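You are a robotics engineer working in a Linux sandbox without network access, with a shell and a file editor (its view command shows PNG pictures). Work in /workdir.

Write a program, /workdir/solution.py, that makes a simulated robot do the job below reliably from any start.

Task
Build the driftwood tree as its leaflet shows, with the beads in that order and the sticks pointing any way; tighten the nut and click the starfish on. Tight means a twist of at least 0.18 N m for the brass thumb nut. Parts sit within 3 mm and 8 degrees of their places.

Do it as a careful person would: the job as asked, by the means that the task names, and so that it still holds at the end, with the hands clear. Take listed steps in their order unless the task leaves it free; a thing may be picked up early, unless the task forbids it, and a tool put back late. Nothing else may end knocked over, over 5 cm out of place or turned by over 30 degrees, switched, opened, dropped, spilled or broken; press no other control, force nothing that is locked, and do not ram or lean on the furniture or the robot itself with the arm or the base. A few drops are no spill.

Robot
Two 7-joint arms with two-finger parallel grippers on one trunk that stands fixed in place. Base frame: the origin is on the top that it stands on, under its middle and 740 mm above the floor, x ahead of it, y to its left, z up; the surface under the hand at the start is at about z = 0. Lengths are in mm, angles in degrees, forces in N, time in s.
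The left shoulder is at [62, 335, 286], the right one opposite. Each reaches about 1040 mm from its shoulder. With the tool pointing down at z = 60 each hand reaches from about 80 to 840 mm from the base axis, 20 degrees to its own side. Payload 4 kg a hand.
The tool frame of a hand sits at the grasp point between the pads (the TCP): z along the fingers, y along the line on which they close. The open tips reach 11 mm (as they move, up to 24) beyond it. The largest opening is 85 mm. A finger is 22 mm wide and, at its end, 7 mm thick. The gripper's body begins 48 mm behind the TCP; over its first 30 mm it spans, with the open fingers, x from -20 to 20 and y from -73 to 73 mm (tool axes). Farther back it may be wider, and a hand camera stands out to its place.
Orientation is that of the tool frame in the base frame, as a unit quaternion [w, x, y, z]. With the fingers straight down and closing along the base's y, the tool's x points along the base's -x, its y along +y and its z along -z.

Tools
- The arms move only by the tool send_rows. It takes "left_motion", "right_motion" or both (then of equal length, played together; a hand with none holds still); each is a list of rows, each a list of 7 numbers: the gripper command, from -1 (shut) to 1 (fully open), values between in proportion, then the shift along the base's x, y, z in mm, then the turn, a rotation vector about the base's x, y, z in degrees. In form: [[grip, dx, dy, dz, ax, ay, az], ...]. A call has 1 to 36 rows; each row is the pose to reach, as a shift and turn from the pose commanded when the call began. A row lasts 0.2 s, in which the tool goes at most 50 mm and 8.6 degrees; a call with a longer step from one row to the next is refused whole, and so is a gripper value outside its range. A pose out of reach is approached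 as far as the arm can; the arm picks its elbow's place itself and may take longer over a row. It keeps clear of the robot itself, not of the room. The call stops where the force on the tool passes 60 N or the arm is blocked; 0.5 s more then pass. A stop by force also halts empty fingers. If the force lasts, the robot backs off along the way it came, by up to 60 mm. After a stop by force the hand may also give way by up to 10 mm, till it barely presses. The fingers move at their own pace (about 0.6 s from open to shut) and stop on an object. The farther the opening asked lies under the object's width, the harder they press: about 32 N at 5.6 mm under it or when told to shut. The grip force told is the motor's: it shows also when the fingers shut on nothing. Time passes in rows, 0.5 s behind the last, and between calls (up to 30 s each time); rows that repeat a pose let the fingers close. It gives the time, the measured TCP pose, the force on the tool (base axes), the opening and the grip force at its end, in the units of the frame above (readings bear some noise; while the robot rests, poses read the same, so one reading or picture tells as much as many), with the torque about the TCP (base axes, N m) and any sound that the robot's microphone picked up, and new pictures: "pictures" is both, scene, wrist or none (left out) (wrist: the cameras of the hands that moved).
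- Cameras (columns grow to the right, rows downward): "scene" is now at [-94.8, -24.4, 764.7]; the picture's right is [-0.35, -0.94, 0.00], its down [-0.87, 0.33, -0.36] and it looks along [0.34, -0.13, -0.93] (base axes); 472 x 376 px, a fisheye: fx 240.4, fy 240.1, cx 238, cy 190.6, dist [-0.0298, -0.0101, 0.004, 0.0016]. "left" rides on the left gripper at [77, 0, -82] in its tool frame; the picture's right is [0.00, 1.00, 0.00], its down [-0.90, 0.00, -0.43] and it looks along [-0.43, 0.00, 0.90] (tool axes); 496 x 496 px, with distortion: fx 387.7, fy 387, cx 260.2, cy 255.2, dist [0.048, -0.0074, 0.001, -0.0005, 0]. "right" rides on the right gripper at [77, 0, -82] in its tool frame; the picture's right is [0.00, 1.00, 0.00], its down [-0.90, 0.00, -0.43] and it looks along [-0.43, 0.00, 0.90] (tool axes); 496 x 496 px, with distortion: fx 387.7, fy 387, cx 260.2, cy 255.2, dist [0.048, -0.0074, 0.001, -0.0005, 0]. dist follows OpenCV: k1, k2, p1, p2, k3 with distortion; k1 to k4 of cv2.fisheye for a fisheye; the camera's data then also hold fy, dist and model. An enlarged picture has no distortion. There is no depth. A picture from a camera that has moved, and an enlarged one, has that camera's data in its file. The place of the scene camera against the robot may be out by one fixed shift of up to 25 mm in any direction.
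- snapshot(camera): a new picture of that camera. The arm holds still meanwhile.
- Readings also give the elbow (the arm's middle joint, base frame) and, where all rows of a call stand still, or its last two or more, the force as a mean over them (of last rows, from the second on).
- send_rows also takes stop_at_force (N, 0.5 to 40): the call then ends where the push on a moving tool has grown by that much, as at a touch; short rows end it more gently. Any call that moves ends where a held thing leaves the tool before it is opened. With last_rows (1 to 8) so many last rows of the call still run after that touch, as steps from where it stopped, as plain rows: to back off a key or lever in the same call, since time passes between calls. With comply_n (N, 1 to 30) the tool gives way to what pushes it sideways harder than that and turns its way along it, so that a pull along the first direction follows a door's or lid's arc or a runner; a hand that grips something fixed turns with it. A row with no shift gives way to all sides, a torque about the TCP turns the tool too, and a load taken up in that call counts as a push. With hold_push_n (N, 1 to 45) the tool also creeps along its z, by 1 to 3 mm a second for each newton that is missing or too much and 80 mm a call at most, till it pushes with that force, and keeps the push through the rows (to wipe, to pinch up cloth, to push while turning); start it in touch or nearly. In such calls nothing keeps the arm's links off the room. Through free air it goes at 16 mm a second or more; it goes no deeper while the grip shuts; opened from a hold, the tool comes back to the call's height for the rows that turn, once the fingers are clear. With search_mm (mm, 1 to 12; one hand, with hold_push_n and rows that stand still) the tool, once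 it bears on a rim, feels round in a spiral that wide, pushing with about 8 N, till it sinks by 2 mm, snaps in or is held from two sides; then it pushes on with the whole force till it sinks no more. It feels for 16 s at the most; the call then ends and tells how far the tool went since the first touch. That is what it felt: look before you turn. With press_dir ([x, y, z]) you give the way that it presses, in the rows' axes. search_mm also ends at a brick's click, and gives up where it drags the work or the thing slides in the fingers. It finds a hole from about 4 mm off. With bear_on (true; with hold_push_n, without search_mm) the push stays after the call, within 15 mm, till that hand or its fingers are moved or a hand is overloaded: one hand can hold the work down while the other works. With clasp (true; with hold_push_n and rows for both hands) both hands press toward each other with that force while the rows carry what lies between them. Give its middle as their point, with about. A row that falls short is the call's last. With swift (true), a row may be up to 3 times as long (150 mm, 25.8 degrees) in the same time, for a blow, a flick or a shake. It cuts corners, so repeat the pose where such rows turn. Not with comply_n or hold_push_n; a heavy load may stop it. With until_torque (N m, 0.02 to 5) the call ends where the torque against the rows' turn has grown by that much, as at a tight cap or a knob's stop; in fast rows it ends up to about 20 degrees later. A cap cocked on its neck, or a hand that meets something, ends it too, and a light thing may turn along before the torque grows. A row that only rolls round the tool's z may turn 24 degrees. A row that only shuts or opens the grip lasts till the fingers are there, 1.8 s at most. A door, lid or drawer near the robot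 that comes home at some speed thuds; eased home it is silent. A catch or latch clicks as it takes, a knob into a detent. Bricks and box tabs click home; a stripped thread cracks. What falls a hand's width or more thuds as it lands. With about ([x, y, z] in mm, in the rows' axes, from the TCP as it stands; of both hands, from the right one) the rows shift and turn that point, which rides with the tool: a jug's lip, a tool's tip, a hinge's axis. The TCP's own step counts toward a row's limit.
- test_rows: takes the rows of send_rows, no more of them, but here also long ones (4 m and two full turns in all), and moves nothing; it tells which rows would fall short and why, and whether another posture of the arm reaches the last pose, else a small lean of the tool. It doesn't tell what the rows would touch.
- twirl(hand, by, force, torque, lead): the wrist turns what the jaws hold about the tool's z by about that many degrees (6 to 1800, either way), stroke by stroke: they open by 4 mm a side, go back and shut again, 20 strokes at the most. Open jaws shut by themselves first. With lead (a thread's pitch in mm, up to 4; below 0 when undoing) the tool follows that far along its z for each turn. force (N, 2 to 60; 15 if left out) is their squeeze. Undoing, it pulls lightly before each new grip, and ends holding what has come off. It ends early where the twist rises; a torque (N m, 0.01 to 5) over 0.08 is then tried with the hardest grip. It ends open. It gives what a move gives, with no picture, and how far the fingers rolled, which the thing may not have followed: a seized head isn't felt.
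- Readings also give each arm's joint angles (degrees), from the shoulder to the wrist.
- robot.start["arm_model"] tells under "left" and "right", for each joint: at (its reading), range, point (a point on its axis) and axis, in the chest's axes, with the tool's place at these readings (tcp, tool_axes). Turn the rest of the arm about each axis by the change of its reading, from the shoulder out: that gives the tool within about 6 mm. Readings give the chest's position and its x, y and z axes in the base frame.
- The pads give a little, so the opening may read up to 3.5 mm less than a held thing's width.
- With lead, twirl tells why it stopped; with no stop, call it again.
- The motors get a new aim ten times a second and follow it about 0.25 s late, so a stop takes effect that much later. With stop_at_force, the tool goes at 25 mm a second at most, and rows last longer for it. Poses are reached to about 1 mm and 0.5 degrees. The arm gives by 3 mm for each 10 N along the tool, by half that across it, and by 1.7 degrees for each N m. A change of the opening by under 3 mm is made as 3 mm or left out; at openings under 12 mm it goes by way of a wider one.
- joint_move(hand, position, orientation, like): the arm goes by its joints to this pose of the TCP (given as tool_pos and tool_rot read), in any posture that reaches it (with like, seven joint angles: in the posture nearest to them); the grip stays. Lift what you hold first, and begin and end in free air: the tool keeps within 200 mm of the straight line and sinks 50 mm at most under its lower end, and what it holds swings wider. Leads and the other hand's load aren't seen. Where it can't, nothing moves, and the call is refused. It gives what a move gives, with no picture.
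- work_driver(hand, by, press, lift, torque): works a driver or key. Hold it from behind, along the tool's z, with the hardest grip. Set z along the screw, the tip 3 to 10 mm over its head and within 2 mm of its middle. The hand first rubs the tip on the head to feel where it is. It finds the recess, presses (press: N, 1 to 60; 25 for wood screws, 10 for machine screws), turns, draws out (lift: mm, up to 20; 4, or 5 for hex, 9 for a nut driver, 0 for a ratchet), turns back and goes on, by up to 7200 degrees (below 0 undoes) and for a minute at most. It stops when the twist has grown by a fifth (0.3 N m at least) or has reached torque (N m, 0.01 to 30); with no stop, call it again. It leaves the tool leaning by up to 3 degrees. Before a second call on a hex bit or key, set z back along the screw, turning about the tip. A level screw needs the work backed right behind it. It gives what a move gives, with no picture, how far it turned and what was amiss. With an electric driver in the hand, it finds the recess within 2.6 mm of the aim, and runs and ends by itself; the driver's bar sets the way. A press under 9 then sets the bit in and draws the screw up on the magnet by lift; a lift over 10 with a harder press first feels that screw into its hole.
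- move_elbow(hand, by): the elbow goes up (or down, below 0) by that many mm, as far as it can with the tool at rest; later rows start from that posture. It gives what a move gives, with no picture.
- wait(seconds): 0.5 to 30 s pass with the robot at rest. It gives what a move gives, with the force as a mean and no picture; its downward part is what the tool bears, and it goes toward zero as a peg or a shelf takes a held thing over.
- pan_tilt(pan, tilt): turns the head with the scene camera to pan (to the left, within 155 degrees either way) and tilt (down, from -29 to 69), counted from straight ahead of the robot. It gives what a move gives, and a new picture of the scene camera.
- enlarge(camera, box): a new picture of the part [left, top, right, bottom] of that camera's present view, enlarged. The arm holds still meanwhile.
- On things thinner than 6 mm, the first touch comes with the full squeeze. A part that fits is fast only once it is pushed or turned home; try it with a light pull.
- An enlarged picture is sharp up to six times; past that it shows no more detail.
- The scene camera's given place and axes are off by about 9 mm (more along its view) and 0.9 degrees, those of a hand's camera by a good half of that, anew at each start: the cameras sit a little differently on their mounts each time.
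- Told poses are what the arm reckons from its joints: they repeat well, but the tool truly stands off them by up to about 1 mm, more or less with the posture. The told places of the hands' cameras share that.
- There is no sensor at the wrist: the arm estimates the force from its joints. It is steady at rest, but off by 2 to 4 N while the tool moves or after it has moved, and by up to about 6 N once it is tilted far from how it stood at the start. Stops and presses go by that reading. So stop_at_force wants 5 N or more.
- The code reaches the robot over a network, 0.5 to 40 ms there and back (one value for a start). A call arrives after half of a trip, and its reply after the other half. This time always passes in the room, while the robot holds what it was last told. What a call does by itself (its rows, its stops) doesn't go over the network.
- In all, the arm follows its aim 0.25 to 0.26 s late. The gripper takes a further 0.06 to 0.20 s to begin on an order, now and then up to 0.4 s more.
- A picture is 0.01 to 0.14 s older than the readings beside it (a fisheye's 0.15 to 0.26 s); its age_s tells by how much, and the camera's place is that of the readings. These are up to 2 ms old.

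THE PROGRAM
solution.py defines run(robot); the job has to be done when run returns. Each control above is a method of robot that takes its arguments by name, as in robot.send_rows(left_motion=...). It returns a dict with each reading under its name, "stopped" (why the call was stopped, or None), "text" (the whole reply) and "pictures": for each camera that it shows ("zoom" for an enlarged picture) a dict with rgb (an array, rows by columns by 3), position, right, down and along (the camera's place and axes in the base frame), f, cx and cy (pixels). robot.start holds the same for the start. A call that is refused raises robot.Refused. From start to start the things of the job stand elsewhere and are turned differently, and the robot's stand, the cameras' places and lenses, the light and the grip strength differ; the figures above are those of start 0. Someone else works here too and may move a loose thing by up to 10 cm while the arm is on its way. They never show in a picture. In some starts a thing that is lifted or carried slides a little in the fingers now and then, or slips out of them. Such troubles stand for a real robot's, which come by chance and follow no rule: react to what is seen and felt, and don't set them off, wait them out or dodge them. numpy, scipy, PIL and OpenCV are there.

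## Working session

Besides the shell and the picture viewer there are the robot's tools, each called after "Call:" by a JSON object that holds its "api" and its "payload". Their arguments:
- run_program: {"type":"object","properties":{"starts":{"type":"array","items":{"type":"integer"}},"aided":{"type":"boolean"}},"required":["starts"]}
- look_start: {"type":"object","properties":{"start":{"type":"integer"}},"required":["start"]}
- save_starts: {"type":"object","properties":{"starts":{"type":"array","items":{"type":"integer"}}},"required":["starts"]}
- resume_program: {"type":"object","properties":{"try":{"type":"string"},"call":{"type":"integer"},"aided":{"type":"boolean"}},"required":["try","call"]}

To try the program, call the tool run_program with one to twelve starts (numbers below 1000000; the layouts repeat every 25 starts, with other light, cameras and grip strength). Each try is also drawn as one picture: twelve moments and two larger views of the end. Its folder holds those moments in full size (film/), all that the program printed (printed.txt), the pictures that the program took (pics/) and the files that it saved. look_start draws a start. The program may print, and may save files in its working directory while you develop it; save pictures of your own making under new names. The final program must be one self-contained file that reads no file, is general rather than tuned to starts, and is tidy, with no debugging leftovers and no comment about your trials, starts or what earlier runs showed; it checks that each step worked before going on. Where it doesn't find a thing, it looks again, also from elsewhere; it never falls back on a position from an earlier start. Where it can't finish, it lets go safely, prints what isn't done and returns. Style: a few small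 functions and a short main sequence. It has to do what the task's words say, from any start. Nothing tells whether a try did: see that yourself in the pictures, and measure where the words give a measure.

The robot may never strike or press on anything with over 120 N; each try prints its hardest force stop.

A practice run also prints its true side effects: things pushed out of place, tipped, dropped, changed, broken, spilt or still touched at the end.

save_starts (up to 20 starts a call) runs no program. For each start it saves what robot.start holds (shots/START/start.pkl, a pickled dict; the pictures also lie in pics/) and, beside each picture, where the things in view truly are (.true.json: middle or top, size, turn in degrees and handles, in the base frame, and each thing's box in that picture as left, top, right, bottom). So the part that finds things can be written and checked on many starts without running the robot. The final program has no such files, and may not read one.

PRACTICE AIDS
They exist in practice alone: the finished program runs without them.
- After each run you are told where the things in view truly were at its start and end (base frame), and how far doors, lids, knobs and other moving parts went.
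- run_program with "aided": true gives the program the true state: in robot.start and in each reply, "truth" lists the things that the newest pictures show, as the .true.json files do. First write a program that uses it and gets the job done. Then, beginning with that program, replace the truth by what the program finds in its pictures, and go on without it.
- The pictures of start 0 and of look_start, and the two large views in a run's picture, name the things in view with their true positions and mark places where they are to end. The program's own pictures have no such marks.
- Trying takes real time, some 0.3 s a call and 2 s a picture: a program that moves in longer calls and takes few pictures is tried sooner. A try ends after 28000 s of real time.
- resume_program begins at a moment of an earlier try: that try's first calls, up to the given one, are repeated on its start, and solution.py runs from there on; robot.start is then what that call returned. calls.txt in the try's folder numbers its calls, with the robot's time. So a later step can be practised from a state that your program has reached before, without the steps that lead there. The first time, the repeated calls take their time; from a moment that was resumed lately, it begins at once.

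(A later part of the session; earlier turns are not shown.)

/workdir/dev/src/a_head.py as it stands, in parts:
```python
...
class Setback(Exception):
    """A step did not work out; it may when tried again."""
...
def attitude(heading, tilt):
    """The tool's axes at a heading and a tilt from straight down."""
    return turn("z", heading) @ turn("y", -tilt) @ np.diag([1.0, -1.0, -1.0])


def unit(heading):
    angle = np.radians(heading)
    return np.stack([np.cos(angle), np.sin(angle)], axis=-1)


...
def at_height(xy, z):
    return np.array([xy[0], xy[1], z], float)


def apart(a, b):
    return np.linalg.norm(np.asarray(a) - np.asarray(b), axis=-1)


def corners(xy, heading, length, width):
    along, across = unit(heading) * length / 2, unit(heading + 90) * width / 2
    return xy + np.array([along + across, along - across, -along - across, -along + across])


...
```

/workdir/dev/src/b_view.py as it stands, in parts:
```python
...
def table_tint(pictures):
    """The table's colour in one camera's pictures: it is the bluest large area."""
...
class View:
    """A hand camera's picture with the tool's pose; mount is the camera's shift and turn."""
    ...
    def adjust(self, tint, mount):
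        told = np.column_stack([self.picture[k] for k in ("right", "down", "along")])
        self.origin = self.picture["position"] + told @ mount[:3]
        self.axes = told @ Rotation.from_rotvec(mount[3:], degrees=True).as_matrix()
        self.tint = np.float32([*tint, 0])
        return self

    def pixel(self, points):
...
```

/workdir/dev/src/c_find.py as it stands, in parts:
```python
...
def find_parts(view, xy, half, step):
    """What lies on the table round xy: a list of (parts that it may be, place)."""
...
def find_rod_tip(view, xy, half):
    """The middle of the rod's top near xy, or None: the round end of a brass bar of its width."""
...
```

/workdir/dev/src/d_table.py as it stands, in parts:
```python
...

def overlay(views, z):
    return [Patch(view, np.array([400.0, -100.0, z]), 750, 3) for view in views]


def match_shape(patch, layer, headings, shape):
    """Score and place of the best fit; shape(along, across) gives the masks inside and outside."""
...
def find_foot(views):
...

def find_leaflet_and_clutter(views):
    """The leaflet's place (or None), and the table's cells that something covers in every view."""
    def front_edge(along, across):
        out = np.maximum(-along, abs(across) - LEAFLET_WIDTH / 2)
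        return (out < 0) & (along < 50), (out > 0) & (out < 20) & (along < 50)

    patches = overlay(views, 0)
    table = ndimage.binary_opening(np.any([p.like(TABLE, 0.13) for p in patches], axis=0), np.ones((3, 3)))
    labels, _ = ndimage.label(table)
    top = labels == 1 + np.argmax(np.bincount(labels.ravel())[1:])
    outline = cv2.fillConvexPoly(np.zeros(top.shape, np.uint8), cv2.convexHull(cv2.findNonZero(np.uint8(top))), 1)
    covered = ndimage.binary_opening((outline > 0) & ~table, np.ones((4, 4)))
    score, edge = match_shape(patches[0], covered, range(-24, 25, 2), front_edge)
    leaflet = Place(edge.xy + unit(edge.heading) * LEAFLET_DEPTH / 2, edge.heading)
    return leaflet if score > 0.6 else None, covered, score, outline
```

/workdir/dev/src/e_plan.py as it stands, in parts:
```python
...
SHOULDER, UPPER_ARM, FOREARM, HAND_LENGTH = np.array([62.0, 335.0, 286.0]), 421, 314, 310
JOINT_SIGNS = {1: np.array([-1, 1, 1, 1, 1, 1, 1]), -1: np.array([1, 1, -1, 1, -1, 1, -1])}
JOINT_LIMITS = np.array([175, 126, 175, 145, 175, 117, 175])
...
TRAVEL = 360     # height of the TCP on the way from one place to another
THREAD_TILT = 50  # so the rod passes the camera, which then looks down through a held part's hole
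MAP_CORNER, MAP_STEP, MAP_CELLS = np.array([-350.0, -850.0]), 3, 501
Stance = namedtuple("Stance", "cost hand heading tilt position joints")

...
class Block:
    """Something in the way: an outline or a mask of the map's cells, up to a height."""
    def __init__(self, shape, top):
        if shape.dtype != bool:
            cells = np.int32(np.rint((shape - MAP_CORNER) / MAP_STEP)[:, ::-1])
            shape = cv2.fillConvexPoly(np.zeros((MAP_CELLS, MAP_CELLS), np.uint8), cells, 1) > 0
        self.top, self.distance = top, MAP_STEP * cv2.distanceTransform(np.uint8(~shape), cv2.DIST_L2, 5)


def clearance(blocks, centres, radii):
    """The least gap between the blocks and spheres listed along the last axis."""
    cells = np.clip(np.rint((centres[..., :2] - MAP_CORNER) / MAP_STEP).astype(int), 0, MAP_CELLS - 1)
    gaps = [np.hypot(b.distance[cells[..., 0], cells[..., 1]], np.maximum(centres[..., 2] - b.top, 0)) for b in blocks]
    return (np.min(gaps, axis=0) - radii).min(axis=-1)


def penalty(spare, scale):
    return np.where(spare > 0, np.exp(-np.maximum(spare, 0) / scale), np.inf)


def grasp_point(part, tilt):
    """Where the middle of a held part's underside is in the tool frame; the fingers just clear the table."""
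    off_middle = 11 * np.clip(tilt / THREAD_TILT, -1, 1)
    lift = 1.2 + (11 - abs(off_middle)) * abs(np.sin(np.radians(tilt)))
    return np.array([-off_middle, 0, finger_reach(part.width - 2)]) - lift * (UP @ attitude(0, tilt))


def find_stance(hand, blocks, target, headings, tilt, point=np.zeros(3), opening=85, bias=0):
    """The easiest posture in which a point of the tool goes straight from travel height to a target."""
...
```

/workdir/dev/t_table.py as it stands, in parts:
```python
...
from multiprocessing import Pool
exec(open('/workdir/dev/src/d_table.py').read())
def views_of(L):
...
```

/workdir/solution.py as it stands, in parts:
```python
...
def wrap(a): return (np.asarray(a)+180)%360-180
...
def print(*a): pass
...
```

View /workdir/dev/m.png

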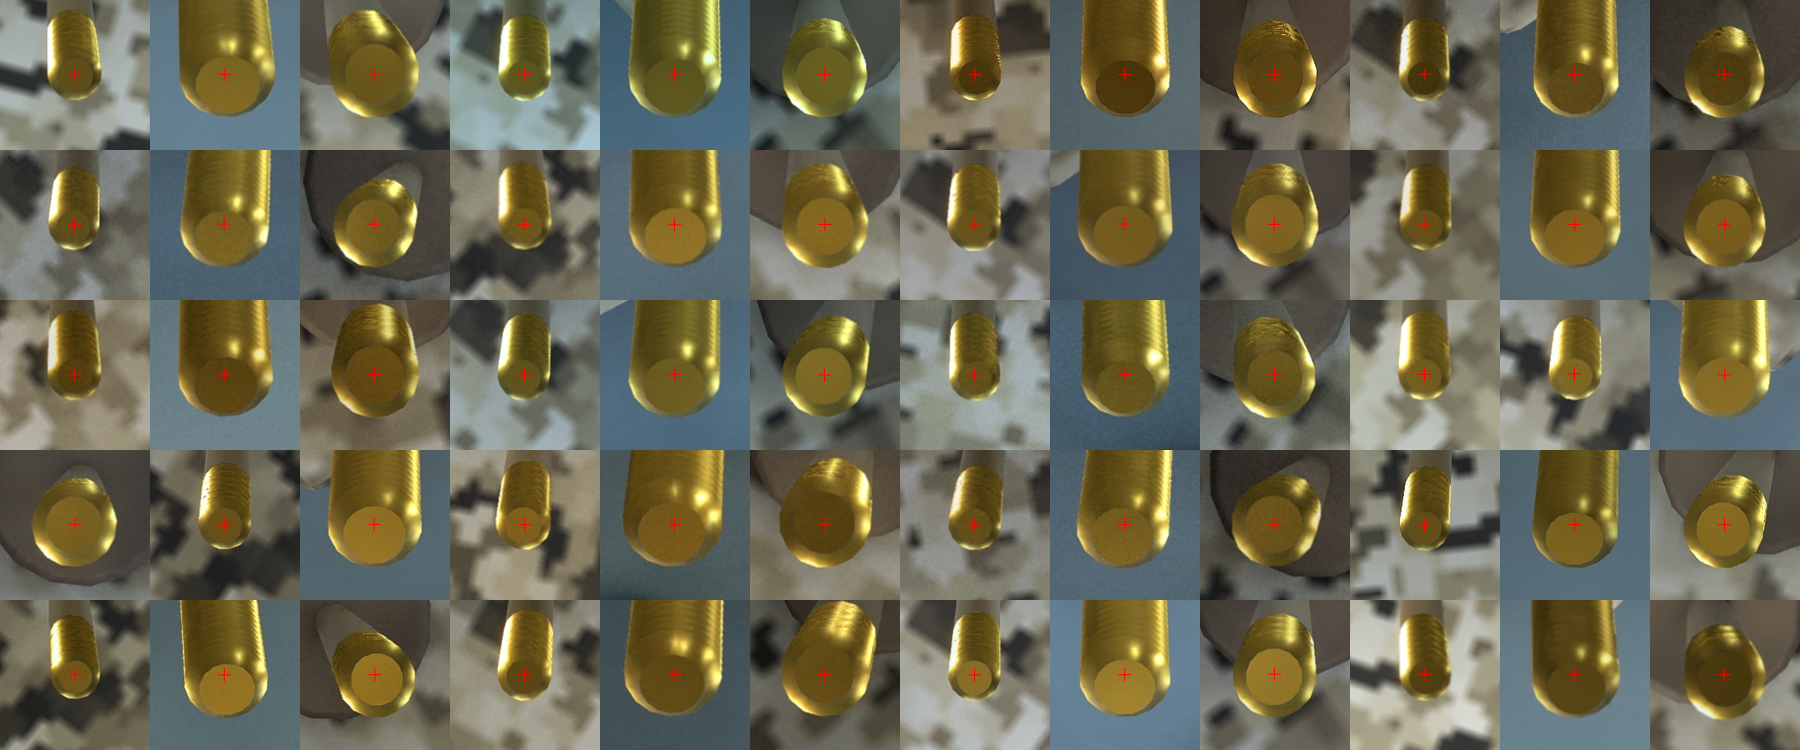

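```bash
cd /workdir && cat > dev/src/f_hand.py <<'E'


# ---------------------------------------------------------------- the hands

class Hand:
    """One arm with its gripper and camera."""

    def __init__(self, robot, name):
        self.robot, self.name, self.side = robot, name, 1 if name == "left" else -1
        self.tint, self.mount = TABLE, np.zeros(6)
        self.grip, self.load, self.parked = 1.0, None, False
        self.note(robot.start)

    def note(self, reply):
        w, x, y, z = reply[self.name + "_tool_rot"]
        self.axes = Rotation.from_quat([x, y, z, w]).as_matrix()
        self.position, self.joints, self.force, self.opening = (
            np.array(reply[f"{self.name}_{key}"], float)
            for key in ("tool_pos", "joint angles", "wrist_force", "gripper_width"))

    def do(self, control, **arguments):
        try:
            reply = getattr(self.robot, control)(**arguments)
        except self.robot.Refused as refusal:
            raise Setback(f"{control} was refused: {refusal}") from None
        self.note(reply)
        if self.load and self.opening < self.load.part.width - 8:
            self.load = None
            raise Setback("it slipped out of the fingers")
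        return reply

    def send(self, steps, **options):
        return self.do("send_rows", **{self.name + "_motion": [[self.grip, *map(float, s)] for s in steps]}, **options)

    def move(self, position, axes=None, touch=None):
        """Goes straight to a pose; with touch (N), tells whether it met something on the way."""
        spin = np.zeros(3) if axes is None else Rotation.from_matrix(axes @ self.axes.T).as_rotvec(degrees=True)
        count = 1 + int(max(apart(position, self.position) / 30, np.linalg.norm(spin) / 7))
        steps = np.outer(np.arange(1, count + 1) / count, np.r_[position - self.position, spin])
        stopped = self.send(steps, **({"stop_at_force": touch} if touch else {}))["stopped"]
        if stopped and not touch or not stopped and apart(position, self.position) > 6:
            raise Setback(f"the {self.name} arm did not get through ({stopped or 'out of reach'})")
        return bool(stopped)

    def settle(self, position, axes=None):
        """Goes to a pose and trims away what the joints' friction leaves."""
        for _ in range(5):
            self.move(position, axes)
            if apart(position, self.position) < 0.4:
                break

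    def set_opening(self, width):
        self.grip = float(min(width / 42.5 - 1, 1))
        self.send(np.zeros((1, 6)))

    def rise(self):
        if self.position[2] < TRAVEL - 10:
            self.move(at_height(self.position, TRAVEL))

    def swing(self, stance):
        """Goes by the joints, at travel height, to where a stance begins."""
        if stance.cost == np.inf:
            raise Setback("no arm finds a free way there")
        self.rise()
        x, y, z, w = Rotation.from_matrix(attitude(stance.heading, stance.tilt)).as_quat().tolist()
        top, self.parked = at_height(stance.position, max(stance.position[2], TRAVEL)), False
        reply = self.do("joint_move", hand=self.name, position=top.tolist(), orientation=[w, x, y, z],
                        like=stance.joints.tolist())
        if reply["stopped"] or apart(top, self.position) > 10:
            raise Setback(f"the {self.name} arm did not get through ({reply['stopped']})")

    def park(self):
        if not self.parked:
            self.swing(find_stance(self, ROBOT, np.array([330, self.side * 560, 460]), [self.side * 20], 25))
            self.parked = True

    def look(self, centre=None, half=0):
        """A view from here; with a centre, one enlarged to about half mm round it."""
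        if centre is None:
            return self.view(self.robot.snapshot(camera=self.name)["pictures"][self.name])
        lens, origin = self.robot.start["pictures"][self.name], self.position + self.axes @ CAMERA_PLACE
        whole = self.view({**lens, "position": origin, **dict(zip(("right", "down", "along"), CAMERA_AXES @ self.axes.T))})
        size = np.clip(half * lens["f"] / apart(centre, origin), 42, 240)
        middle = np.clip(whole.pixel(centre), size, len(lens["rgb"]) - 1 - size)
        box = [int(edge) for edge in (*(middle - size), *(middle + size))]
        return self.view(self.robot.enlarge(camera=self.name, box=box)["pictures"]["zoom"])

    def view(self, picture):
        return View(picture, (self.position, self.axes), self.opening, self.tint, self.mount)
E
python3 - <<'E'
s=open('/workdir/dev/src/e_plan.py').read()
s=s.replace('''def clearance(''','''def post(xy, radius, top):
    return Block(xy + radius * unit(np.arange(0, 360, 15)), top)


ROBOT = [post((-10, 0), 55, 900), post(SHOULDER[:2], 50, 340), post(SHOULDER[:2] * [1, -1], 50, 340)]


def clearance(''')
s=s.replace('''JOINT_SIGNS =''','''CAMERA_PLACE, CAMERA_AXES = np.array([77, 0, -82]), np.array([[0, 1, 0], [-0.903, 0, -0.43], [-0.43, 0, 0.903]])
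JOINT_SIGNS =''')
open('/workdir/dev/src/e_plan.py','w').write(s)
s=open('/workdir/dev/src/d_table.py').read()
s=s[:s.index('def find_leaflet_and_clutter')]+'''def map_table(views):
    """Two masks of the map's cells: the table top, and what on it is covered in every view."""
    bare = ndimage.binary_opening(np.any([p.like(TABLE, 0.13) for p in overlay(views, 0)], axis=0), np.ones((3, 3)))
    labels, _ = ndimage.label(bare)
    largest = np.uint8(labels == 1 + np.argmax(np.bincount(labels.ravel())[1:]))
    top = cv2.fillConvexPoly(largest, cv2.convexHull(cv2.findNonZero(largest)), 1) > 0
    return top, ndimage.binary_opening(top & ~bare, np.ones((4, 4)))


def find_leaflet(views, covered):
    def front_edge(along, across):
        out = np.maximum(-along, abs(across) - LEAFLET_WIDTH / 2)
        return (out < 0) & (along < 50), (out > 0) & (out < 20) & (along < 50)

    score, edge = match_shape(overlay(views[:1], 0)[0], covered, range(-30, 31, 2), front_edge)
    return Place(edge.xy + unit(edge.heading) * (LEAFLET_DEPTH / 2 - 4), edge.heading) if score > 0.6 else None
'''
s=s.replace("np.array([400.0, -100.0, z]), 750, 3)","at_height(MAP_MIDDLE, z), MAP_HALF, MAP_STEP)")
s=s.replace("def overlay","MAP_MIDDLE, MAP_HALF, MAP_STEP = np.array([400.0, -100.0]), 840, 3\nMAP_CELLS = 2 * MAP_HALF // MAP_STEP + 1\n\n\ndef map_cells(xy):\n    return np.clip(np.rint((xy - MAP_MIDDLE + MAP_HALF) / MAP_STEP), 0, MAP_CELLS - 1).astype(np.int32)\n\n\ndef overlay")
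open('/workdir/dev/src/d_table.py','w').write(s)
s=open('/workdir/dev/src/e_plan.py').read()
s=s.replace("MAP_CORNER, MAP_STEP, MAP_CELLS = np.array([-350.0, -850.0]), 3, 501\n","")
s=s.replace('''            cells = np.int32(np.rint((shape - MAP_CORNER) / MAP_STEP)[:, ::-1])
            shape = cv2.fillConvexPoly(np.zeros((MAP_CELLS, MAP_CELLS), np.uint8), cells, 1) > 0
''','''            shape = cv2.fillConvexPoly(np.zeros((MAP_CELLS,) * 2, np.uint8), map_cells(shape)[:, ::-1].copy(), 1) > 0
''')
s=s.replace("    cells = np.clip(np.rint((centres[..., :2] - MAP_CORNER) / MAP_STEP).astype(int), 0, MAP_CELLS - 1)\n","    cells = map_cells(centres[..., :2])\n")
open('/workdir/dev/src/e_plan.py','w').write(s)
E
cat > dev/src/g_bench.py <<'E'


# ---------------------------------------------------------------- the bench

ORDER = [part for pair in zip(STICKS, BEADS + [NUT]) for part in pair] + [STAR]
LOOKOUTS = np.array([[230, 330], [200, 120], [430, 70], [430, 320], [380, 560]])
ROUND = np.arange(0, 360, 15)
Load = namedtuple("Load", "part tilt point")


def outline(part, place):
    return Block(corners(*place, part.length, part.width), part.height)


class Bench:
    """The two hands, and what is known of the things on the table."""

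    def __init__(self, robot):
        self.hands = [Hand(robot, "left"), Hand(robot, "right")]
        self.dice = np.random.default_rng(0)
        self.fitted, self.loose, self.foot = {}, {}, None
        self.scenery, self.edge = ROBOT, None

    def go(self, stance):
        for hand in self.hands:
            if hand is not stance.hand:
                hand.park()
        stance.hand.swing(stance)
        return stance.hand

    def tour(self, hand, shift):
        """Views straight down from high above a hand's half of the table."""
        stances = [find_stance(hand, ROBOT, at_height((xy + shift) * [1, hand.side], 450), [-20 * hand.side], 25)
                   for xy in LOOKOUTS]
        self.go(stances[0])
        views = []
        for stance in stances:
            hand.move(stance.position)
            views.append(hand.look())
        hand.tint = table_tint([view.picture for view in views])
        return [view.adjust(hand.tint, hand.mount) for view in views]

    def survey(self):
        """Looks over the table, from other places too while something is missing."""
        views = []
        for shift in (0, 1, 1):
            for hand in self.hands:
                views += self.tour(hand, shift * self.dice.uniform(-20, 70, 2))
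            if self.take_stock(views):
                return
        if not self.foot:
            raise Setback("the stone foot is not in sight")

    def take_stock(self, views):
        """Places the foot, the loose parts and all else from the views; tells whether nothing is missing."""
        sights = {}
        for view in views:
            for parts, place in find_parts(view, view.origin[:2], 400, 1.25):
                if len(parts) == 1 and parts[0] not in self.fitted:
                    sights.setdefault(parts[0], []).append((apart(place.xy, view.origin[:2]), place))
        self.loose = {part: min(seen, key=lambda sight: sight[0])[1] for part, seen in sights.items()}
        top, covered = map_table(views)
        self.foot, leaflet, self.edge = find_foot(views), find_leaflet(views, covered), Block(~top, 0)
        slope = [Block(corners(*leaflet, LEAFLET_DEPTH * (1 - k / 10), LEAFLET_WIDTH), LEAFLET_TOP * (k + 1) / 10)
                 for k in range(10) if leaflet]
        for known in ROBOT + slope + self.tree() + [outline(*item) for item in self.loose.items()]:
            covered &= known.distance > (45 if known in ROBOT else 18)
        labels, _ = ndimage.label(covered)
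        large = (np.bincount(labels.ravel()) * MAP_STEP ** 2 > 150 ** 2)[labels]
        self.scenery = ROBOT + slope + [Block(covered, 90), Block(covered & large, LEAFLET_TOP)]
        return bool(self.foot and leaflet) and len(self.loose) + len(self.fitted) == len(ORDER)

    def seat(self):
        """The height at which the next part is to rest."""
        return COLLAR_TOP + sum(part.height for part in self.fitted)

    def tree(self):
        if not self.foot:
            return []
        tops = COLLAR_TOP + np.cumsum([part.height for part in self.fitted])
        return [Block(corners(*self.foot, FOOT_SIDE, FOOT_SIDE), FOOT_TOP), post(self.foot.xy, 14, ROD_TOP)] + [
            Block(corners(self.foot.xy, heading, part.length, part.width + part.length / 8), top)
            for (part, heading), top in zip(self.fitted.items(), tops)]

    def around(self, part, with_tree=True):
        """All that is in the way of handling a part."""
        others = [outline(other, place) for other, place in self.loose.items() if other is not part]
        return self.scenery + others + (self.tree() if with_tree else [])
E
cat > dev/src/h_steps.py <<'E'


# ---------------------------------------------------------------- choosing a way

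def cheapest(stances):
    return min(stances, key=lambda stance: stance.cost)


def stance_for(hand, blocks, part, xy, z, headings, tilt, bias=0):
    """How a hand best takes a part from a place, or brings it there."""
    other_arm = post(SHOULDER[:2] * [1, -hand.side], 70, 800)
    return find_stance(hand, blocks + [other_arm], at_height(xy, z), headings, tilt,
                       grasp_point(part, tilt), part.width + PLAY, bias)


def room_for(blocks, part, xy, z, headings):
    """The gap that a part has at a place, for each heading."""
    centres = xy + unit(headings)[:, None] * np.linspace(-1, 1, 11)[:, None] * (part.length - part.width) / 2
    return clearance(blocks, np.dstack([centres, np.full(centres.shape[:2], z)]), part.width / 2 + 3)


def grip_headings(part, place):
    return place.heading + np.array([0, 180]) if part in STICKS else ROUND


def rod_stance(bench, hand, part):
    """A way onto the rod that leaves the parts on the table uncovered."""
    blocks, seat, xy = bench.around(part, with_tree=False), bench.seat(), bench.foot.xy
    bias = penalty(room_for(blocks, part, xy, seat, ROUND), 10) + 2 * np.exp(-room_for(blocks, part, xy, 0, ROUND) / 30)
    return stance_for(hand, blocks, part, xy, seat, ROUND, 0 if part is NUT else THREAD_TILT, bias)


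def pick_stance(blocks, part, place, onward):
    """The best grip from which the same hand goes on to one of the onward stances."""
    picks = [stance_for(s.hand, blocks, part, place.xy, 0, grip_headings(part, place), s.tilt, s.cost) for s in onward]
    return cheapest(picks)


def lay_stance(bench, hand):
    """A way to a free spot from which the held part can be taken to the rod."""
    part, tilt, _ = hand.load
    blocks, onward = bench.around(part), [rod_stance(bench, h, part) for h in bench.hands]
    spots = np.mgrid[170:580:30, -700:450:30].reshape(2, -1).T
    room = np.array([room_for(blocks + [bench.edge], part, xy, 0, ROUND[:12]) for xy in spots])
    lays = []
    for index in np.argsort(-np.minimum(room, 45) + bench.dice.uniform(0, 20, room.shape), axis=None)[:60]:
        place, gap = Place(spots[index // 12], ROUND[index % 12]), room.flat[index]
        bias = penalty(gap, 15) + min(pick_stance(blocks, part, place, onward).cost, 20)
        lays.append(stance_for(hand, blocks, part, place.xy, 0, grip_headings(part, place), tilt, bias))
    return cheapest(lays)


# ---------------------------------------------------------------- the steps

PLAY = 14  # how much wider than a part the fingers come to it and leave it


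def sight_rod(hand, xy, half):
    view = hand.look(at_height(xy, ROD_TOP), half + 8)
    tip = find_rod_tip(view, xy, half)
    if tip is None:
        raise Setback("the rod's tip is not where it was")
    return view, tip


def fit_mount(sights):
    """The camera's shift and turn under which all sights of the rod's tip agree, and that place."""
    pixels = [view.pixel(at_height(tip, ROD_TOP - 1)) for view, tip in sights]

    def misses(guess):
        tip = at_height(guess[6:], ROD_TOP - 1)
        views = [view.adjust(view.tint[:2], guess[:6]) for view, _ in sights]
        off = [(v.pixel(tip) - pixel) * apart(tip, v.origin) / v.picture["f"] for v, pixel in zip(views, pixels)]
        return np.r_[np.ravel(off) / 0.3, guess[:6] / [4, 4, 4, 0.5, 0.5, 0.5]]

    fit = least_squares(misses, np.r_[np.zeros(6), sights[-1][1]], loss="soft_l1")
    if abs(fit.fun[:-6]).max() > 5:
        raise Setback("the sights of the rod's tip disagree")
    return fit.x[:6], fit.x[6:]


def calibrate(bench, hand):
    """Finds how a hand's camera sits, by looking at the rod's tip from several sides."""
    xy, sights = bench.foot.xy, []
    sides = [find_stance(hand, bench.scenery, at_height(xy, ROD_TOP + 45), start + np.arange(0, 45, 15), 0)
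             for start in range(0, 360, 90)]
    for stance in sorted(sides, key=lambda s: s.cost)[:3]:
        if stance.cost < np.inf:
            bench.go(stance).move(at_height(xy + 40 * unit(stance.heading + 90 * (-1) ** len(sights)), TRAVEL))
            sights.append(sight_rod(hand, xy, 24))
            hand.move(stance.position)
            sights.append(sight_rod(hand, sights[-1][1], 14))
    if len(sights) >= 4:
        hand.mount, xy = fit_mount(sights)
        bench.foot = Place(xy, bench.foot.heading)


def sight_part(hand, part, place):
    """A part's place from a close look."""
    finds = find_parts(hand.look(), place.xy, 130 if part in STICKS else 60, 0.7)
    for parts, found in finds:
        if part in parts and apart(found.xy, place.xy) < 16:
            swing = wrap(found.heading - place.heading, 180) if part in STICKS else 0
            if abs(swing) < 12:
                return found.xy, swing
    raise Setback("it is not where it was")


def pick(bench, part, stance):
    hand, place, heading = bench.go(stance), bench.loose[part], stance.heading
    point = grasp_point(part, stance.tilt)
    hand.set_opening(85)
    for height in (150, 45):
        axes = attitude(heading, stance.tilt)
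        hand.move(at_height(place.xy, height) - axes @ point, axes)
        xy, swing = sight_part(hand, part, place)
        place, heading = Place(xy, place.heading + swing), heading + swing
    axes = attitude(heading, stance.tilt)
    hand.set_opening(part.width + PLAY)
    hand.settle(at_height(place.xy, part.height + 6) - axes @ point, axes)
    target = at_height(place.xy, 0) - axes @ point
    if hand.move(target, touch=8) and hand.position[2] > target[2] + 3:
        raise Setback("the fingers met something")
    hand.settle(target)
    hand.set_opening(0)
    if abs(hand.opening - part.width + 2) > 5:
        hand.set_opening(part.width + PLAY)
        raise Setback("the fingers did not close on it")
    hand.load = Load(part, stance.tilt, point)
    del bench.loose[part]
    hand.rise()


def let_go(hand):
    part, hand.load = hand.load.part, None
    hand.set_opening(part.width + PLAY)


def lay_down(bench, hand):
    part, tilt, point = hand.load
    stance = lay_stance(bench, hand)
    bench.go(stance).move(stance.position + 25 * UP)
    hand.move(stance.position, touch=7)
    let_go(hand)
    bench.loose[part] = Place((hand.position + hand.axes @ point)[:2], stance.heading)
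    hand.rise()


def fetch(bench, part):
    """Picks a part up ready for the rod; one that lies badly for that is first laid elsewhere."""
    if part not in bench.loose:
        raise Setback("it is not in sight")
    blocks, onward = bench.around(part), [rod_stance(bench, hand, part) for hand in bench.hands]
    stance = pick_stance(blocks, part, bench.loose[part], onward)
    if stance.cost > 4:
        any_way = [s._replace(cost=0, tilt=tilt) for s in onward for tilt in (0, 25, THREAD_TILT)]
        detour = pick_stance(blocks, part, bench.loose[part], any_way)
        pick(bench, part, detour)
        lay_down(bench, detour.hand)
        stance = pick_stance(blocks, part, bench.loose[part], onward)
    pick(bench, part, stance)
    return stance.hand


def thread(bench, hand):
    part, tilt, point = hand.load
    stance = rod_stance(bench, hand, part)
    axes, xy = attitude(stance.heading, tilt), bench.foot.xy
    aside = 36 * unit(stance.heading) + 26 * unit(stance.heading + 90)
    bench.go(stance).move(at_height(xy - aside, ROD_TOP + 12) - axes @ point, axes)
    view, xy = sight_rod(hand, xy, 14)
    hand.look(hand.position + hand.axes @ point + part.height * UP, 20)
    bench.foot = Place(xy, bench.foot.heading)
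    hand.move(at_height(xy, ROD_TOP + 12) - axes @ point, axes)
    hand.settle(at_height(xy, ROD_TOP + 4) - axes @ point, axes)
    hand.look(hand.position + hand.axes @ point + part.height * UP, 20)
    if hand.move(at_height(xy, ROD_TOP - part.height - 6) - axes @ point, touch=6):
        raise Setback("its hole missed the rod")
    hand.look(hand.position + hand.axes @ point + part.height * UP, 20)
    seat = at_height(xy, bench.seat() + 0.5) - axes @ point
    if hand.move(seat, touch=8) and hand.position[2] > seat[2] + 4:
        raise Setback("it stuck on the rod")
    let_go(hand)
    bench.fitted[part] = stance.heading
    hand.move(hand.position + at_height(-12 * unit(stance.heading), 25))
    hand.rise()
    hand.look(at_height(xy, bench.seat()), 40)
E
cat > dev/src/z_run.py <<'E'


def run(robot):
    bench = Bench(robot)
    for hand in bench.hands:
        hand.rise()
    bench.survey()
    for hand in bench.hands:
        calibrate(bench, hand)
    for part in ORDER[:-2]:
        thread(bench, fetch(bench, part))
    for hand in bench.hands:
        hand.park()
E
cat > dev/wrap.py <<'E'


# ---- dev wrapper
import pickle as _pk, traceback as _tb, sys as _sys, time as _time
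_LOG=[]; _OUT=open('dev.txt','w')
def dbg(*a): _OUT.write(' '.join(str(np.round(x,1)) if isinstance(x,(float,np.ndarray)) else str(x) for x in a)+'\n'); _OUT.flush()
_N=[0]
def _chain():
    f=_sys._getframe(2); n=[]
    while f and len(n)<5:
        if f.f_code.co_name not in('do','send','_do','_look','_run','run','<module>','<listcomp>'): n.append(f.f_code.co_name)
        if f.f_code.co_name=='_run': break
        f=f.f_back
    return '<'.join(n)
_do0=Hand.do
def _do(self,control,**k):
    _N[0]+=1; r0=[None]; note=self.note
    def n2(r): r0[0]=r; note(r)
    self.note=n2
    try: return _do0(self,control,**k)
    finally:
        del self.note; r=r0[0]
        if r is None: dbg(_N[0],_chain(),'REFUSED')
        else:
            ex=[l for l in r['text'].split('\n') if not l.startswith(('left_','right_','time','chest','head'))]
            dbg(_N[0],self.name[0],_chain(),'t',r['time'],self.position,'w',float(self.opening),'F',self.force,'q',np.round(self.joints).astype(int),' | '.join(ex)[:400])
Hand.do=_do
_look0=Hand.look
def _look(self,*a):
    _N[0]+=1; v=_look0(self,*a)
    _LOG.append(dict(n=_N[0],tag=_chain(),hand=self.name,picture=v.picture,pose=v.pose,opening=v.opening,tint=self.tint,mount=self.mount.copy(),args=a,load=None if self.load is None else (self.load.part.name,self.load.tilt,self.load.point)))
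    return v
Hand.look=_look
_go0=Bench.go
def _go(self,st):
    dbg('   stance',st.hand.name,'cost',float(st.cost),'head',float(st.heading),'tilt',st.tilt,st.position,np.round(st.joints).astype(int)); return _go0(self,st)
Bench.go=_go
_init0=Setback.__init__
def _init(self,*a): _init0(self,*a); dbg('   SETBACK',*a)
Setback.__init__=_init
_real_run=run
def _run(robot):
    try: _real_run(robot)
    except Exception: print(_tb.format_exc()[-900:]); dbg(_tb.format_exc())
    finally: _pk.dump(_LOG,open('log.pkl','wb'))
run=_run
E
cat > dev/build.sh <<'E'
#!/bin/bash
cd /workdir
cat dev/src/*.py > solution.py
[ "$1" = dev ] && cat $2 dev/wrap.py >> solution.py
python3 -m py_compile solution.py && wc -l solution.py
E
chmod +x dev/build.sh; dev/build.sh dev; python3 -c "import pyflakes" 2>&1; python3 -c "import pycodestyle" 2>&1; df -h /workdir | tail -1
```

```text
872 solution.py
Traceback (most recent call last):
  File "<string>", line 1, in <module>
    import pyflakes
ModuleNotFoundError: No module named 'pyflakes'
Traceback (most recent call last):
  File "<string>", line 1, in <module>
    import pycodestyle
ModuleNotFoundError: No module named 'pycodestyle'
/dev/vda        252G  2.4G   79G   3% /
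```

Call:
{"api": "run_program", "payload": {"starts": [0]}}

```text
start 0: the program ran to its end; ended at 328 s after 231 calls; force stops 0; side effects: dw stick2 is still touched; picture: runs/010_start0/film.png
truly, at the start (base frame, mm): stone foot middle [306.0, -57.0, 114.0], turned -87.0 degrees; longest driftwood stick middle [452.0, 123.0, 8.0], turned -81.0 degrees; green sea glass bead middle [451.0, -472.0, 6.0], turned -167.0 degrees; long driftwood stick middle [175.0, -268.0, 8.0], turned 85.0 degrees; longish driftwood stick middle [190.0, 49.0, 8.0], turned -97.0 degrees; white sea glass bead middle [436.0, -225.0, 6.0], turned 9.0 degrees; shortish driftwood stick middle [352.0, -302.0, 8.0], turned 152.0 degrees; short driftwood stick middle [350.0, 241.0, 8.0], turned -74.0 degrees; shortest driftwood stick middle [152.0, 192.0, 8.0], turned 46.0 degrees; brass thumb nut middle [465.0, -66.0, 6.0], turned 88.0 degrees; starfish topper middle [521.0, -385.0, 8.0], turned -97.0 degrees; driftwood tree leaflet middle [637.0, -60.0, 133.0], turned -89.0 degrees
truly, at the end (base frame, mm): stone foot middle [306.0, -57.0, 114.0], turned -87.0 degrees; longest driftwood stick middle [307.0, -57.0, 52.0], turned -59.0 degrees; green sea glass bead middle [307.0, -57.0, 66.0], turned -108.0 degrees; long driftwood stick middle [306.0, -57.0, 80.0], turned 46.0 degrees; blue sea glass bead middle [307.0, -57.0, 94.0], turned 88.0 degrees; longish driftwood stick middle [190.0, 49.0, 340.0], turned -97.0 degrees; white sea glass bead middle [436.0, -225.0, 6.0], turned 9.0 degrees; shortish driftwood stick middle [352.0, -302.0, 8.0], turned 152.0 degrees; short driftwood stick middle [350.0, 241.0, 8.0], turned -74.0 degrees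; teal sea glass bead middle [208.0, -399.0, 6.0], turned -93.0 degrees; shortest driftwood stick middle [152.0, 192.0, 8.0], turned 46.0 degrees; brass thumb nut middle [465.0, -66.0, 6.0], turned 88.0 degrees; starfish topper middle [521.0, -385.0, 8.0], turned -97.0 degrees; keeper cottage middle [270.0, 535.0, 19.0], turned -90.0 degrees
solution.py:403: RuntimeWarning: overflow encountered in multiply
  self.top, self.distance = top, MAP_STEP * cv2.distanceTransform(np.uint8(~shape), cv2.DIST_L2, 5)
stance',st.hand.name,'cost',float(st.cost),'head',float(st.heading),'tilt',st.tilt,st.position,np.round(st.joints).astype(int)); return _go0(self,st)
                                                                                                                                                    ~~~~^^^^^^^^^
  File "solution.py", line 566, in go
    stance.hand.swing(stance)
    ~~~~~~~~~~~~~~~~~^^^^^^^^
  File "solution.py", line 516, in swing
    reply = self.do("joint_move", hand=self.name, position=top.tolist(), orientation=[w, x, y, z],
                    like=stance.joints.tolist())
  File "solution.py", line 846, in _do
    try: return _do0(self,control,**k)
                ~~~~^^^^^^^^^^^^^^^^^^
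  File "solution.py", line 474, in do
    raise Setback(f"{control} was refused: {refusal}") from None
<run_path>.Setback: joint_move was refused: it found no way there; nothing moved
```

```bash
cd /workdir && cut -c1-190 runs/010_start0/dev.txt | sed -n '1,12p;36,75p' ; echo ...; cut -c1-190 runs/010_start0/dev.txt | grep -n "stance\|REFUSED" | tail -8;  cut -c1-190 runs/010_start0/dev.txt | grep -B4 REFUSED; tail -3 runs/010_start0/calls.txt | cut -c1-300
```

```text
1 l move<rise t 0.9 [538.4  72.1 359.7] w 85.1 F [-1.6  0.7  0.2] q [ 17  35 -25  50  14  97 143] left joints allow a turn about the tool's z of: [40.0, -350.0]
2 r move<rise t 2.0 [ 524.7 -430.2  360.4] w 85.1 F [ 0.6 -0.2  0.2] q [  20   28   57   70  -24   93 -148] right joints allow a turn about the tool's z of: [50.0, -350.0]
   stance left cost 0.3 head -20.0 tilt 25 [230. 330. 450.] [-24 -35   3 106 -16  91  44]
3 r swing<park<go<_go<tour t 10.0 [ 330.1 -559.8  460.1] w 85.1 F [-0.3  0.7 -0.8] q [ 33 -26  48  94  21  78  -3] 
4 l swing<go<_go<tour<survey t 15.7 [230.1 330.2 450.4] w 85.1 F [-3.3  1.3 -0.5] q [-21 -34   5 106 -15  90  44] 
5 l move<tour<survey t 16.4 [230.1 329.8 449.5] w 85.1 F [-2.4  1.7 -1.1] q [-22 -34   5 106 -15  90  44] left joints allow a turn about the tool's z of: [240.0, -270.0]
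7 l move<tour<survey t 18.6 [199.7 120.2 449.7] w 85.1 F [-1.8  1.4 -1.5] q [-32 -45 -29 100 -31  96  17] left joints allow a turn about the tool's z of: [230.0, -50.0]
9 l move<tour<survey t 20.7 [430.1  70.3 450.7] w 85.1 F [-1.2 -0.3 -0.4] q [-76 -27 -76  82 -33  80  15] left joints allow a turn about the tool's z of: [190.0, -210.0]
11 l move<tour<survey t 23.0 [429.8 319.3 449. ] w 85.1 F [-0.8  1.1  0.5] q [-66 -12 -43  92 -25  78  44] left joints allow a turn about the tool's z of: [140.0, -250.0]
13 l move<tour<survey t 25.4 [380.  560.6 450.9] w 85.1 F [-0.6 -2.2 -0.1] q [-72   4 -19  81 -22  87  73] left joints allow a turn about the tool's z of: [100.0, -250.0]
   stance right cost 0.2 head 20.0 tilt 25 [ 230. -330.  450.] [ -6 -36   7 106  -9  88  31]
15 l swing<park<go<_go<tour t 27.8 [329.8 560.2 459.7] w 85.1 F [-2.6 -1.8 -1.1] q [-115  -15  -43   92  -30   83   51] 
46 l swing<park<go<_go<calibrate t 84.1 [329.9 560.  459.9] w 85.1 F [-2.3 -0.9  0.4] q [ 32 -26  48  94  21  78  -3] 
47 r swing<go<_go<calibrate t 89.7 [306.7 -55.9 359.8] w 85.1 F [ 2.4 -2.  -0.7] q [ -4  21 -74  87  20  88 -40] 
48 r move<calibrate t 90.6 [285.7 -21.  359.9] w 85.1 F [-0.2 -2.  -1. ] q [  5  22 -71  84  21  89 -46] right joints allow a turn about the tool's z of: [140.0, -260.0]
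50 r move<calibrate t 91.9 [306.4 -57.1 271.9] w 85.1 F [-0.4  0.6 -0.6] q [ -3  24 -71 100  24  73 -44] right joints allow a turn about the tool's z of: [150.0, -260.0]
   stance right cost 0.4 head 105.0 tilt 0 [306.4 -55.9 272. ] [ -8  21 -80  88  20  88  33]
52 r move<rise<swing<go<_go t 93.1 [306.2 -56.1 360.6] w 85.1 F [ 0.7  0.9 -1.9] q [ -5  20 -74  87  20  87 -39] right joints allow a turn about the tool's z of: [150.0, -250.0]
53 r swing<go<_go<calibrate t 97.5 [306.5 -55.7 360.1] w 85.1 F [ 1.6 -1.6 -1.2] q [ -6  22 -77  87  21  88  34] 
54 r move<calibrate t 98.4 [267.8 -67.3 359.6] w 85.1 F [ 0.7 -0.1 -0.7] q [-13  16 -82  92  16  85  35] right joints allow a turn about the tool's z of: [220.0, -190.0]
56 r move<calibrate t 99.8 [305.5 -55.2 271.9] w 85.1 F [-1.1 -1.7  0.5] q [ -3  25 -71 100  25  73  30] right joints allow a turn about the tool's z of: [230.0, -190.0]
   stance right cost 0.4 head 210.0 tilt 0 [306.4 -55.9 272. ] [ -8  21 -80  88  20  88 138]
58 r move<rise<swing<go<_go t 100.9 [306.  -55.5 360.8] w 85.1 F [-0.7 -0.1 -2.5] q [ -6  21 -76  87  20  87  35] right joints allow a turn about the tool's z of: [230.0, -180.0]
59 r swing<go<_go<calibrate t 106.8 [306.8 -55.7 360. ] w 85.1 F [-2.  -0.6 -0.7] q [ -6  23 -78  87  22  88 138] 
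60 r move<calibrate t 107.7 [326.  -91.4 360.4] w 85.1 F [ 0.   0.2 -0.1] q [-16  22 -81  89  21  88 144] right joints allow a turn about the tool's z of: [340.0, -70.0]
62 r move<calibrate t 109.1 [306.1 -55.5 271.7] w 85.1 F [ 0.2 -1.7 -0.8] q [ -4  26 -74 100  26  74 134] right joints allow a turn about the tool's z of: [340.0, -80.0]
   stance right cost 1.3 head 99.2 tilt 50 [451.8 113.5  24.8] [ 27  26   0  84 -54  64  95]
64 r move<rise<swing<go<_go t 110.3 [306.7 -55.4 360.3] w 85.1 F [ 0.1  1.  -3.9] q [ -6  22 -78  87  22  88 138] right joints allow a turn about the tool's z of: [330.0, -70.0]
65 r swing<go<_go<pick<fetch t 114.8 [451.9 113.4 360.3] w 85.1 F [-1.  -1.3 -1.3] q [ 25  26  -2  84 -53  64  95] 
66 r set_opening<pick<fetch t 115.5 [451.8 113.4 360.3] w 85.1 F [-1.1 -1.4 -1.4] q [ 25  26  -2  84 -53  64  95] right joints allow a turn about the tool's z of: [280.0, -160.0]
67 r move<pick<fetch t 117.5 [452.3 113.  174.2] w 85.1 F [ 0.3 -1.2  0.2] q [ 21  40  -8  98 -67  47 124] right joints allow a turn about the tool's z of: [300.0, -160.0]
69 r move<pick<fetch t 118.8 [454.5 112.9  70.3] w 85.1 F [-2.  -0.8  0.2] q [ 18  53 -11 100 -76  40 140] right joints allow a turn about the tool's z of: [310.0, -150.0]
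71 r set_opening<pick<fetch t 120.0 [454.4 112.6  70.1] w 42.4 F [-1.7 -0.7 -0.1] q [ 18  53 -11 100 -76  40 141] right joints allow a turn about the tool's z of: [310.0, -150.0]
72 r move<settle<pick<fetch t 120.7 [455.2 112.4  47.2] w 42.4 F [-0.4 -0.9  0.6] q [ 18  56 -12 100 -78  39 144] right joints allow a turn about the tool's z of: [320.0, -150.0]
73 r move<settle<pick<fetch t 121.5 [455.7 111.5  46.3] w 42.4 F [ 1.5 -0.8  0.1] q [ 18  56 -12 100 -78  39 144] right joints allow a turn about the tool's z of: [320.0, -150.0]
74 r move<settle<pick<fetch t 122.2 [456.1 113.1  46.9] w 42.4 F [ 1.4 -0.7 -0.5] q [ 18  56 -12  99 -77  39 144] right joints allow a turn about the tool's z of: [320.0, -150.0]
75 r move<settle<pick<fetch t 122.9 [455.8 111.7  46.4] w 42.4 F [ 2.4 -0.4 -0.8] q [ 18  56 -12 100 -78  39 144] right joints allow a turn about the tool's z of: [320.0, -150.0]
76 r move<settle<pick<fetch t 123.6 [455.7 111.8  47.6] w 42.4 F [ 1.  -0.4 -2.2] q [ 18  56 -12 100 -78  39 144] right joints allow a turn about the tool's z of: [320.0, -150.0]
77 r move<pick<fetch t 125.0 [455.7 112.5  24.7] w 42.4 F [-0.1 -0.2  0.9] q [ 17  59 -13  99 -80  38 148] right joints allow a turn about the tool's z of: [320.0, -150.0]
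78 r move<settle<pick<fetch t 125.7 [455.5 112.5  24.7] w 42.4 F [-0.1 -0.2  0.8] q [ 17  58 -13  99 -80  38 148] right joints allow a turn about the tool's z of: [320.0, -150.0]
79 r move<settle<pick<fetch t 126.4 [455.5 112.5  24.8] w 42.4 F [-0.1 -0.1  0.8] q [ 17  58 -13  99 -80  38 148] right joints allow a turn about the tool's z of: [320.0, -150.0]
80 r move<settle<pick<fetch t 127.2 [455.5 112.5  24.7] w 42.4 F [-0.2 -0.2  0.8] q [ 17  58 -13  99 -80  38 148] right joints allow a turn about the tool's z of: [320.0, -150.0]
81 r move<settle<pick<fetch t 127.9 [456.1 111.2  24.7] w 42.4 F [-1.2  0.7 -0.1] q [ 17  58 -13  99 -80  38 148] right joints allow a turn about the tool's z of: [320.0, -150.0]
82 r move<settle<pick<fetch t 128.6 [455.3 112.7  24.8] w 42.4 F [-0.7 -0.4  0.6] q [ 17  58 -13  99 -80  37 148] right joints allow a turn about the tool's z of: [320.0, -150.0]
83 r set_opening<pick<fetch t 129.7 [455.4 112.7  24.8] w 25.9 F [-0.5 -0.2  0.9] q [ 17  58 -13  99 -80  37 148] right joints allow a turn about the tool's z of: [320.0, -150.0]
84 r move<rise<pick<fetch t 132.6 [455.3 112.4 360.1] w 25.9 F [-1.3 -1.1 -0.8] q [ 23  26  -4  84 -53  63  94] right joints allow a turn about the tool's z of: [280.0, -160.0]
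   stance right cost 0.9 head 120.0 tilt 50 [312.9 -65.9  68.8] [-41  25 -71 103 -28  72 101]
85 r swing<go<_go<thread t 136.3 [312.9 -65.6 360.1] w 25.9 F [ 1.2 -1.3  0.2] q [-40  28 -70 102 -26  72 101] 
86 r move<thread t 137.6 [353.2 -84.  263.3] w 25.9 F [-1.1 -0.3  0.4] q [-34  40 -61 105 -18  62 106] right joints allow a turn about the tool's z of: [310.0, -160.0]
89 r move<thread t 138.6 [313.3 -66.2 264.3] w 25.9 F [ 1.5 -0.8 -1.4] q [-34  36 -64 112 -21  57 106] right joints allow a turn about the tool's z of: [310.0, -170.0]
90 r move<settle<thread t 139.3 [313.9 -66.1 255.7] w 25.9 F [ 0.7 -0.6  0.9] q [-34  38 -64 112 -20  56 107] right joints allow a turn about the tool's z of: [310.0, -170.0]
91 r move<settle<thread t 140.0 [313.8 -66.2 256. ] w 25.9 F [ 0.7 -0.7  0.7] q [-34  37 -64 112 -20  56 107] right joints allow a turn about the tool's z of: [310.0, -170.0]
...
167:   stance right cost 0.3 head 135.0 tilt 50 [314.5 -63.5 112.9] [-25  29 -59  93 -24  83 107]
181:   stance right cost 1.8 head 264.6 tilt 25 [188.5  56.3  27.2] [  64   34  -23   58 -167 -116    2]
196:   stance right cost 1.5 head 75.0 tilt 25 [468.7 195.2  27.2] [ 66  38  43  55 -42  76  44]
198:231 swing<go<_go<lay_down<fetch REFUSED
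210:    bench.go(stance).move(stance.position + 25 * UP)
213:    dbg('   stance',st.hand.name,'cost',float(st.cost),'head',float(st.heading),'tilt',st.tilt,st.position,np.round(st.joints).astype(int)); return _go0(self,st)
216:    stance.hand.swing(stance)
220:                    like=stance.joints.tolist())
229 r set_opening<pick<fetch t 324.1 [191.1  55.6  27.5] w 25.9 F [-0.3 -1.3 -0.1] q [  62   54  -22   87 -159  -68   -7] right joints allow a turn about the tool's z of: [180.0, -220.0]
230 r move<rise<pick<fetch t 327.0 [191.2  55.1 359.9] w 25.9 F [ 0.7  0.2 -2.1] q [  61   34  -27   58 -166 -115    0] right joints allow a turn about the tool's z of: [180.0, -180.0]
   stance right cost 1.5 head 75.0 tilt 25 [468.7 195.2  27.2] [ 66  38  43  55 -42  76  44]
   SETBACK joint_move was refused: it found no way there; nothing moved
231 swing<go<_go<lay_down<fetch REFUSED
228 322.9 s send_rows
229 324.1 s send_rows
230 327.0 s send_rows
```

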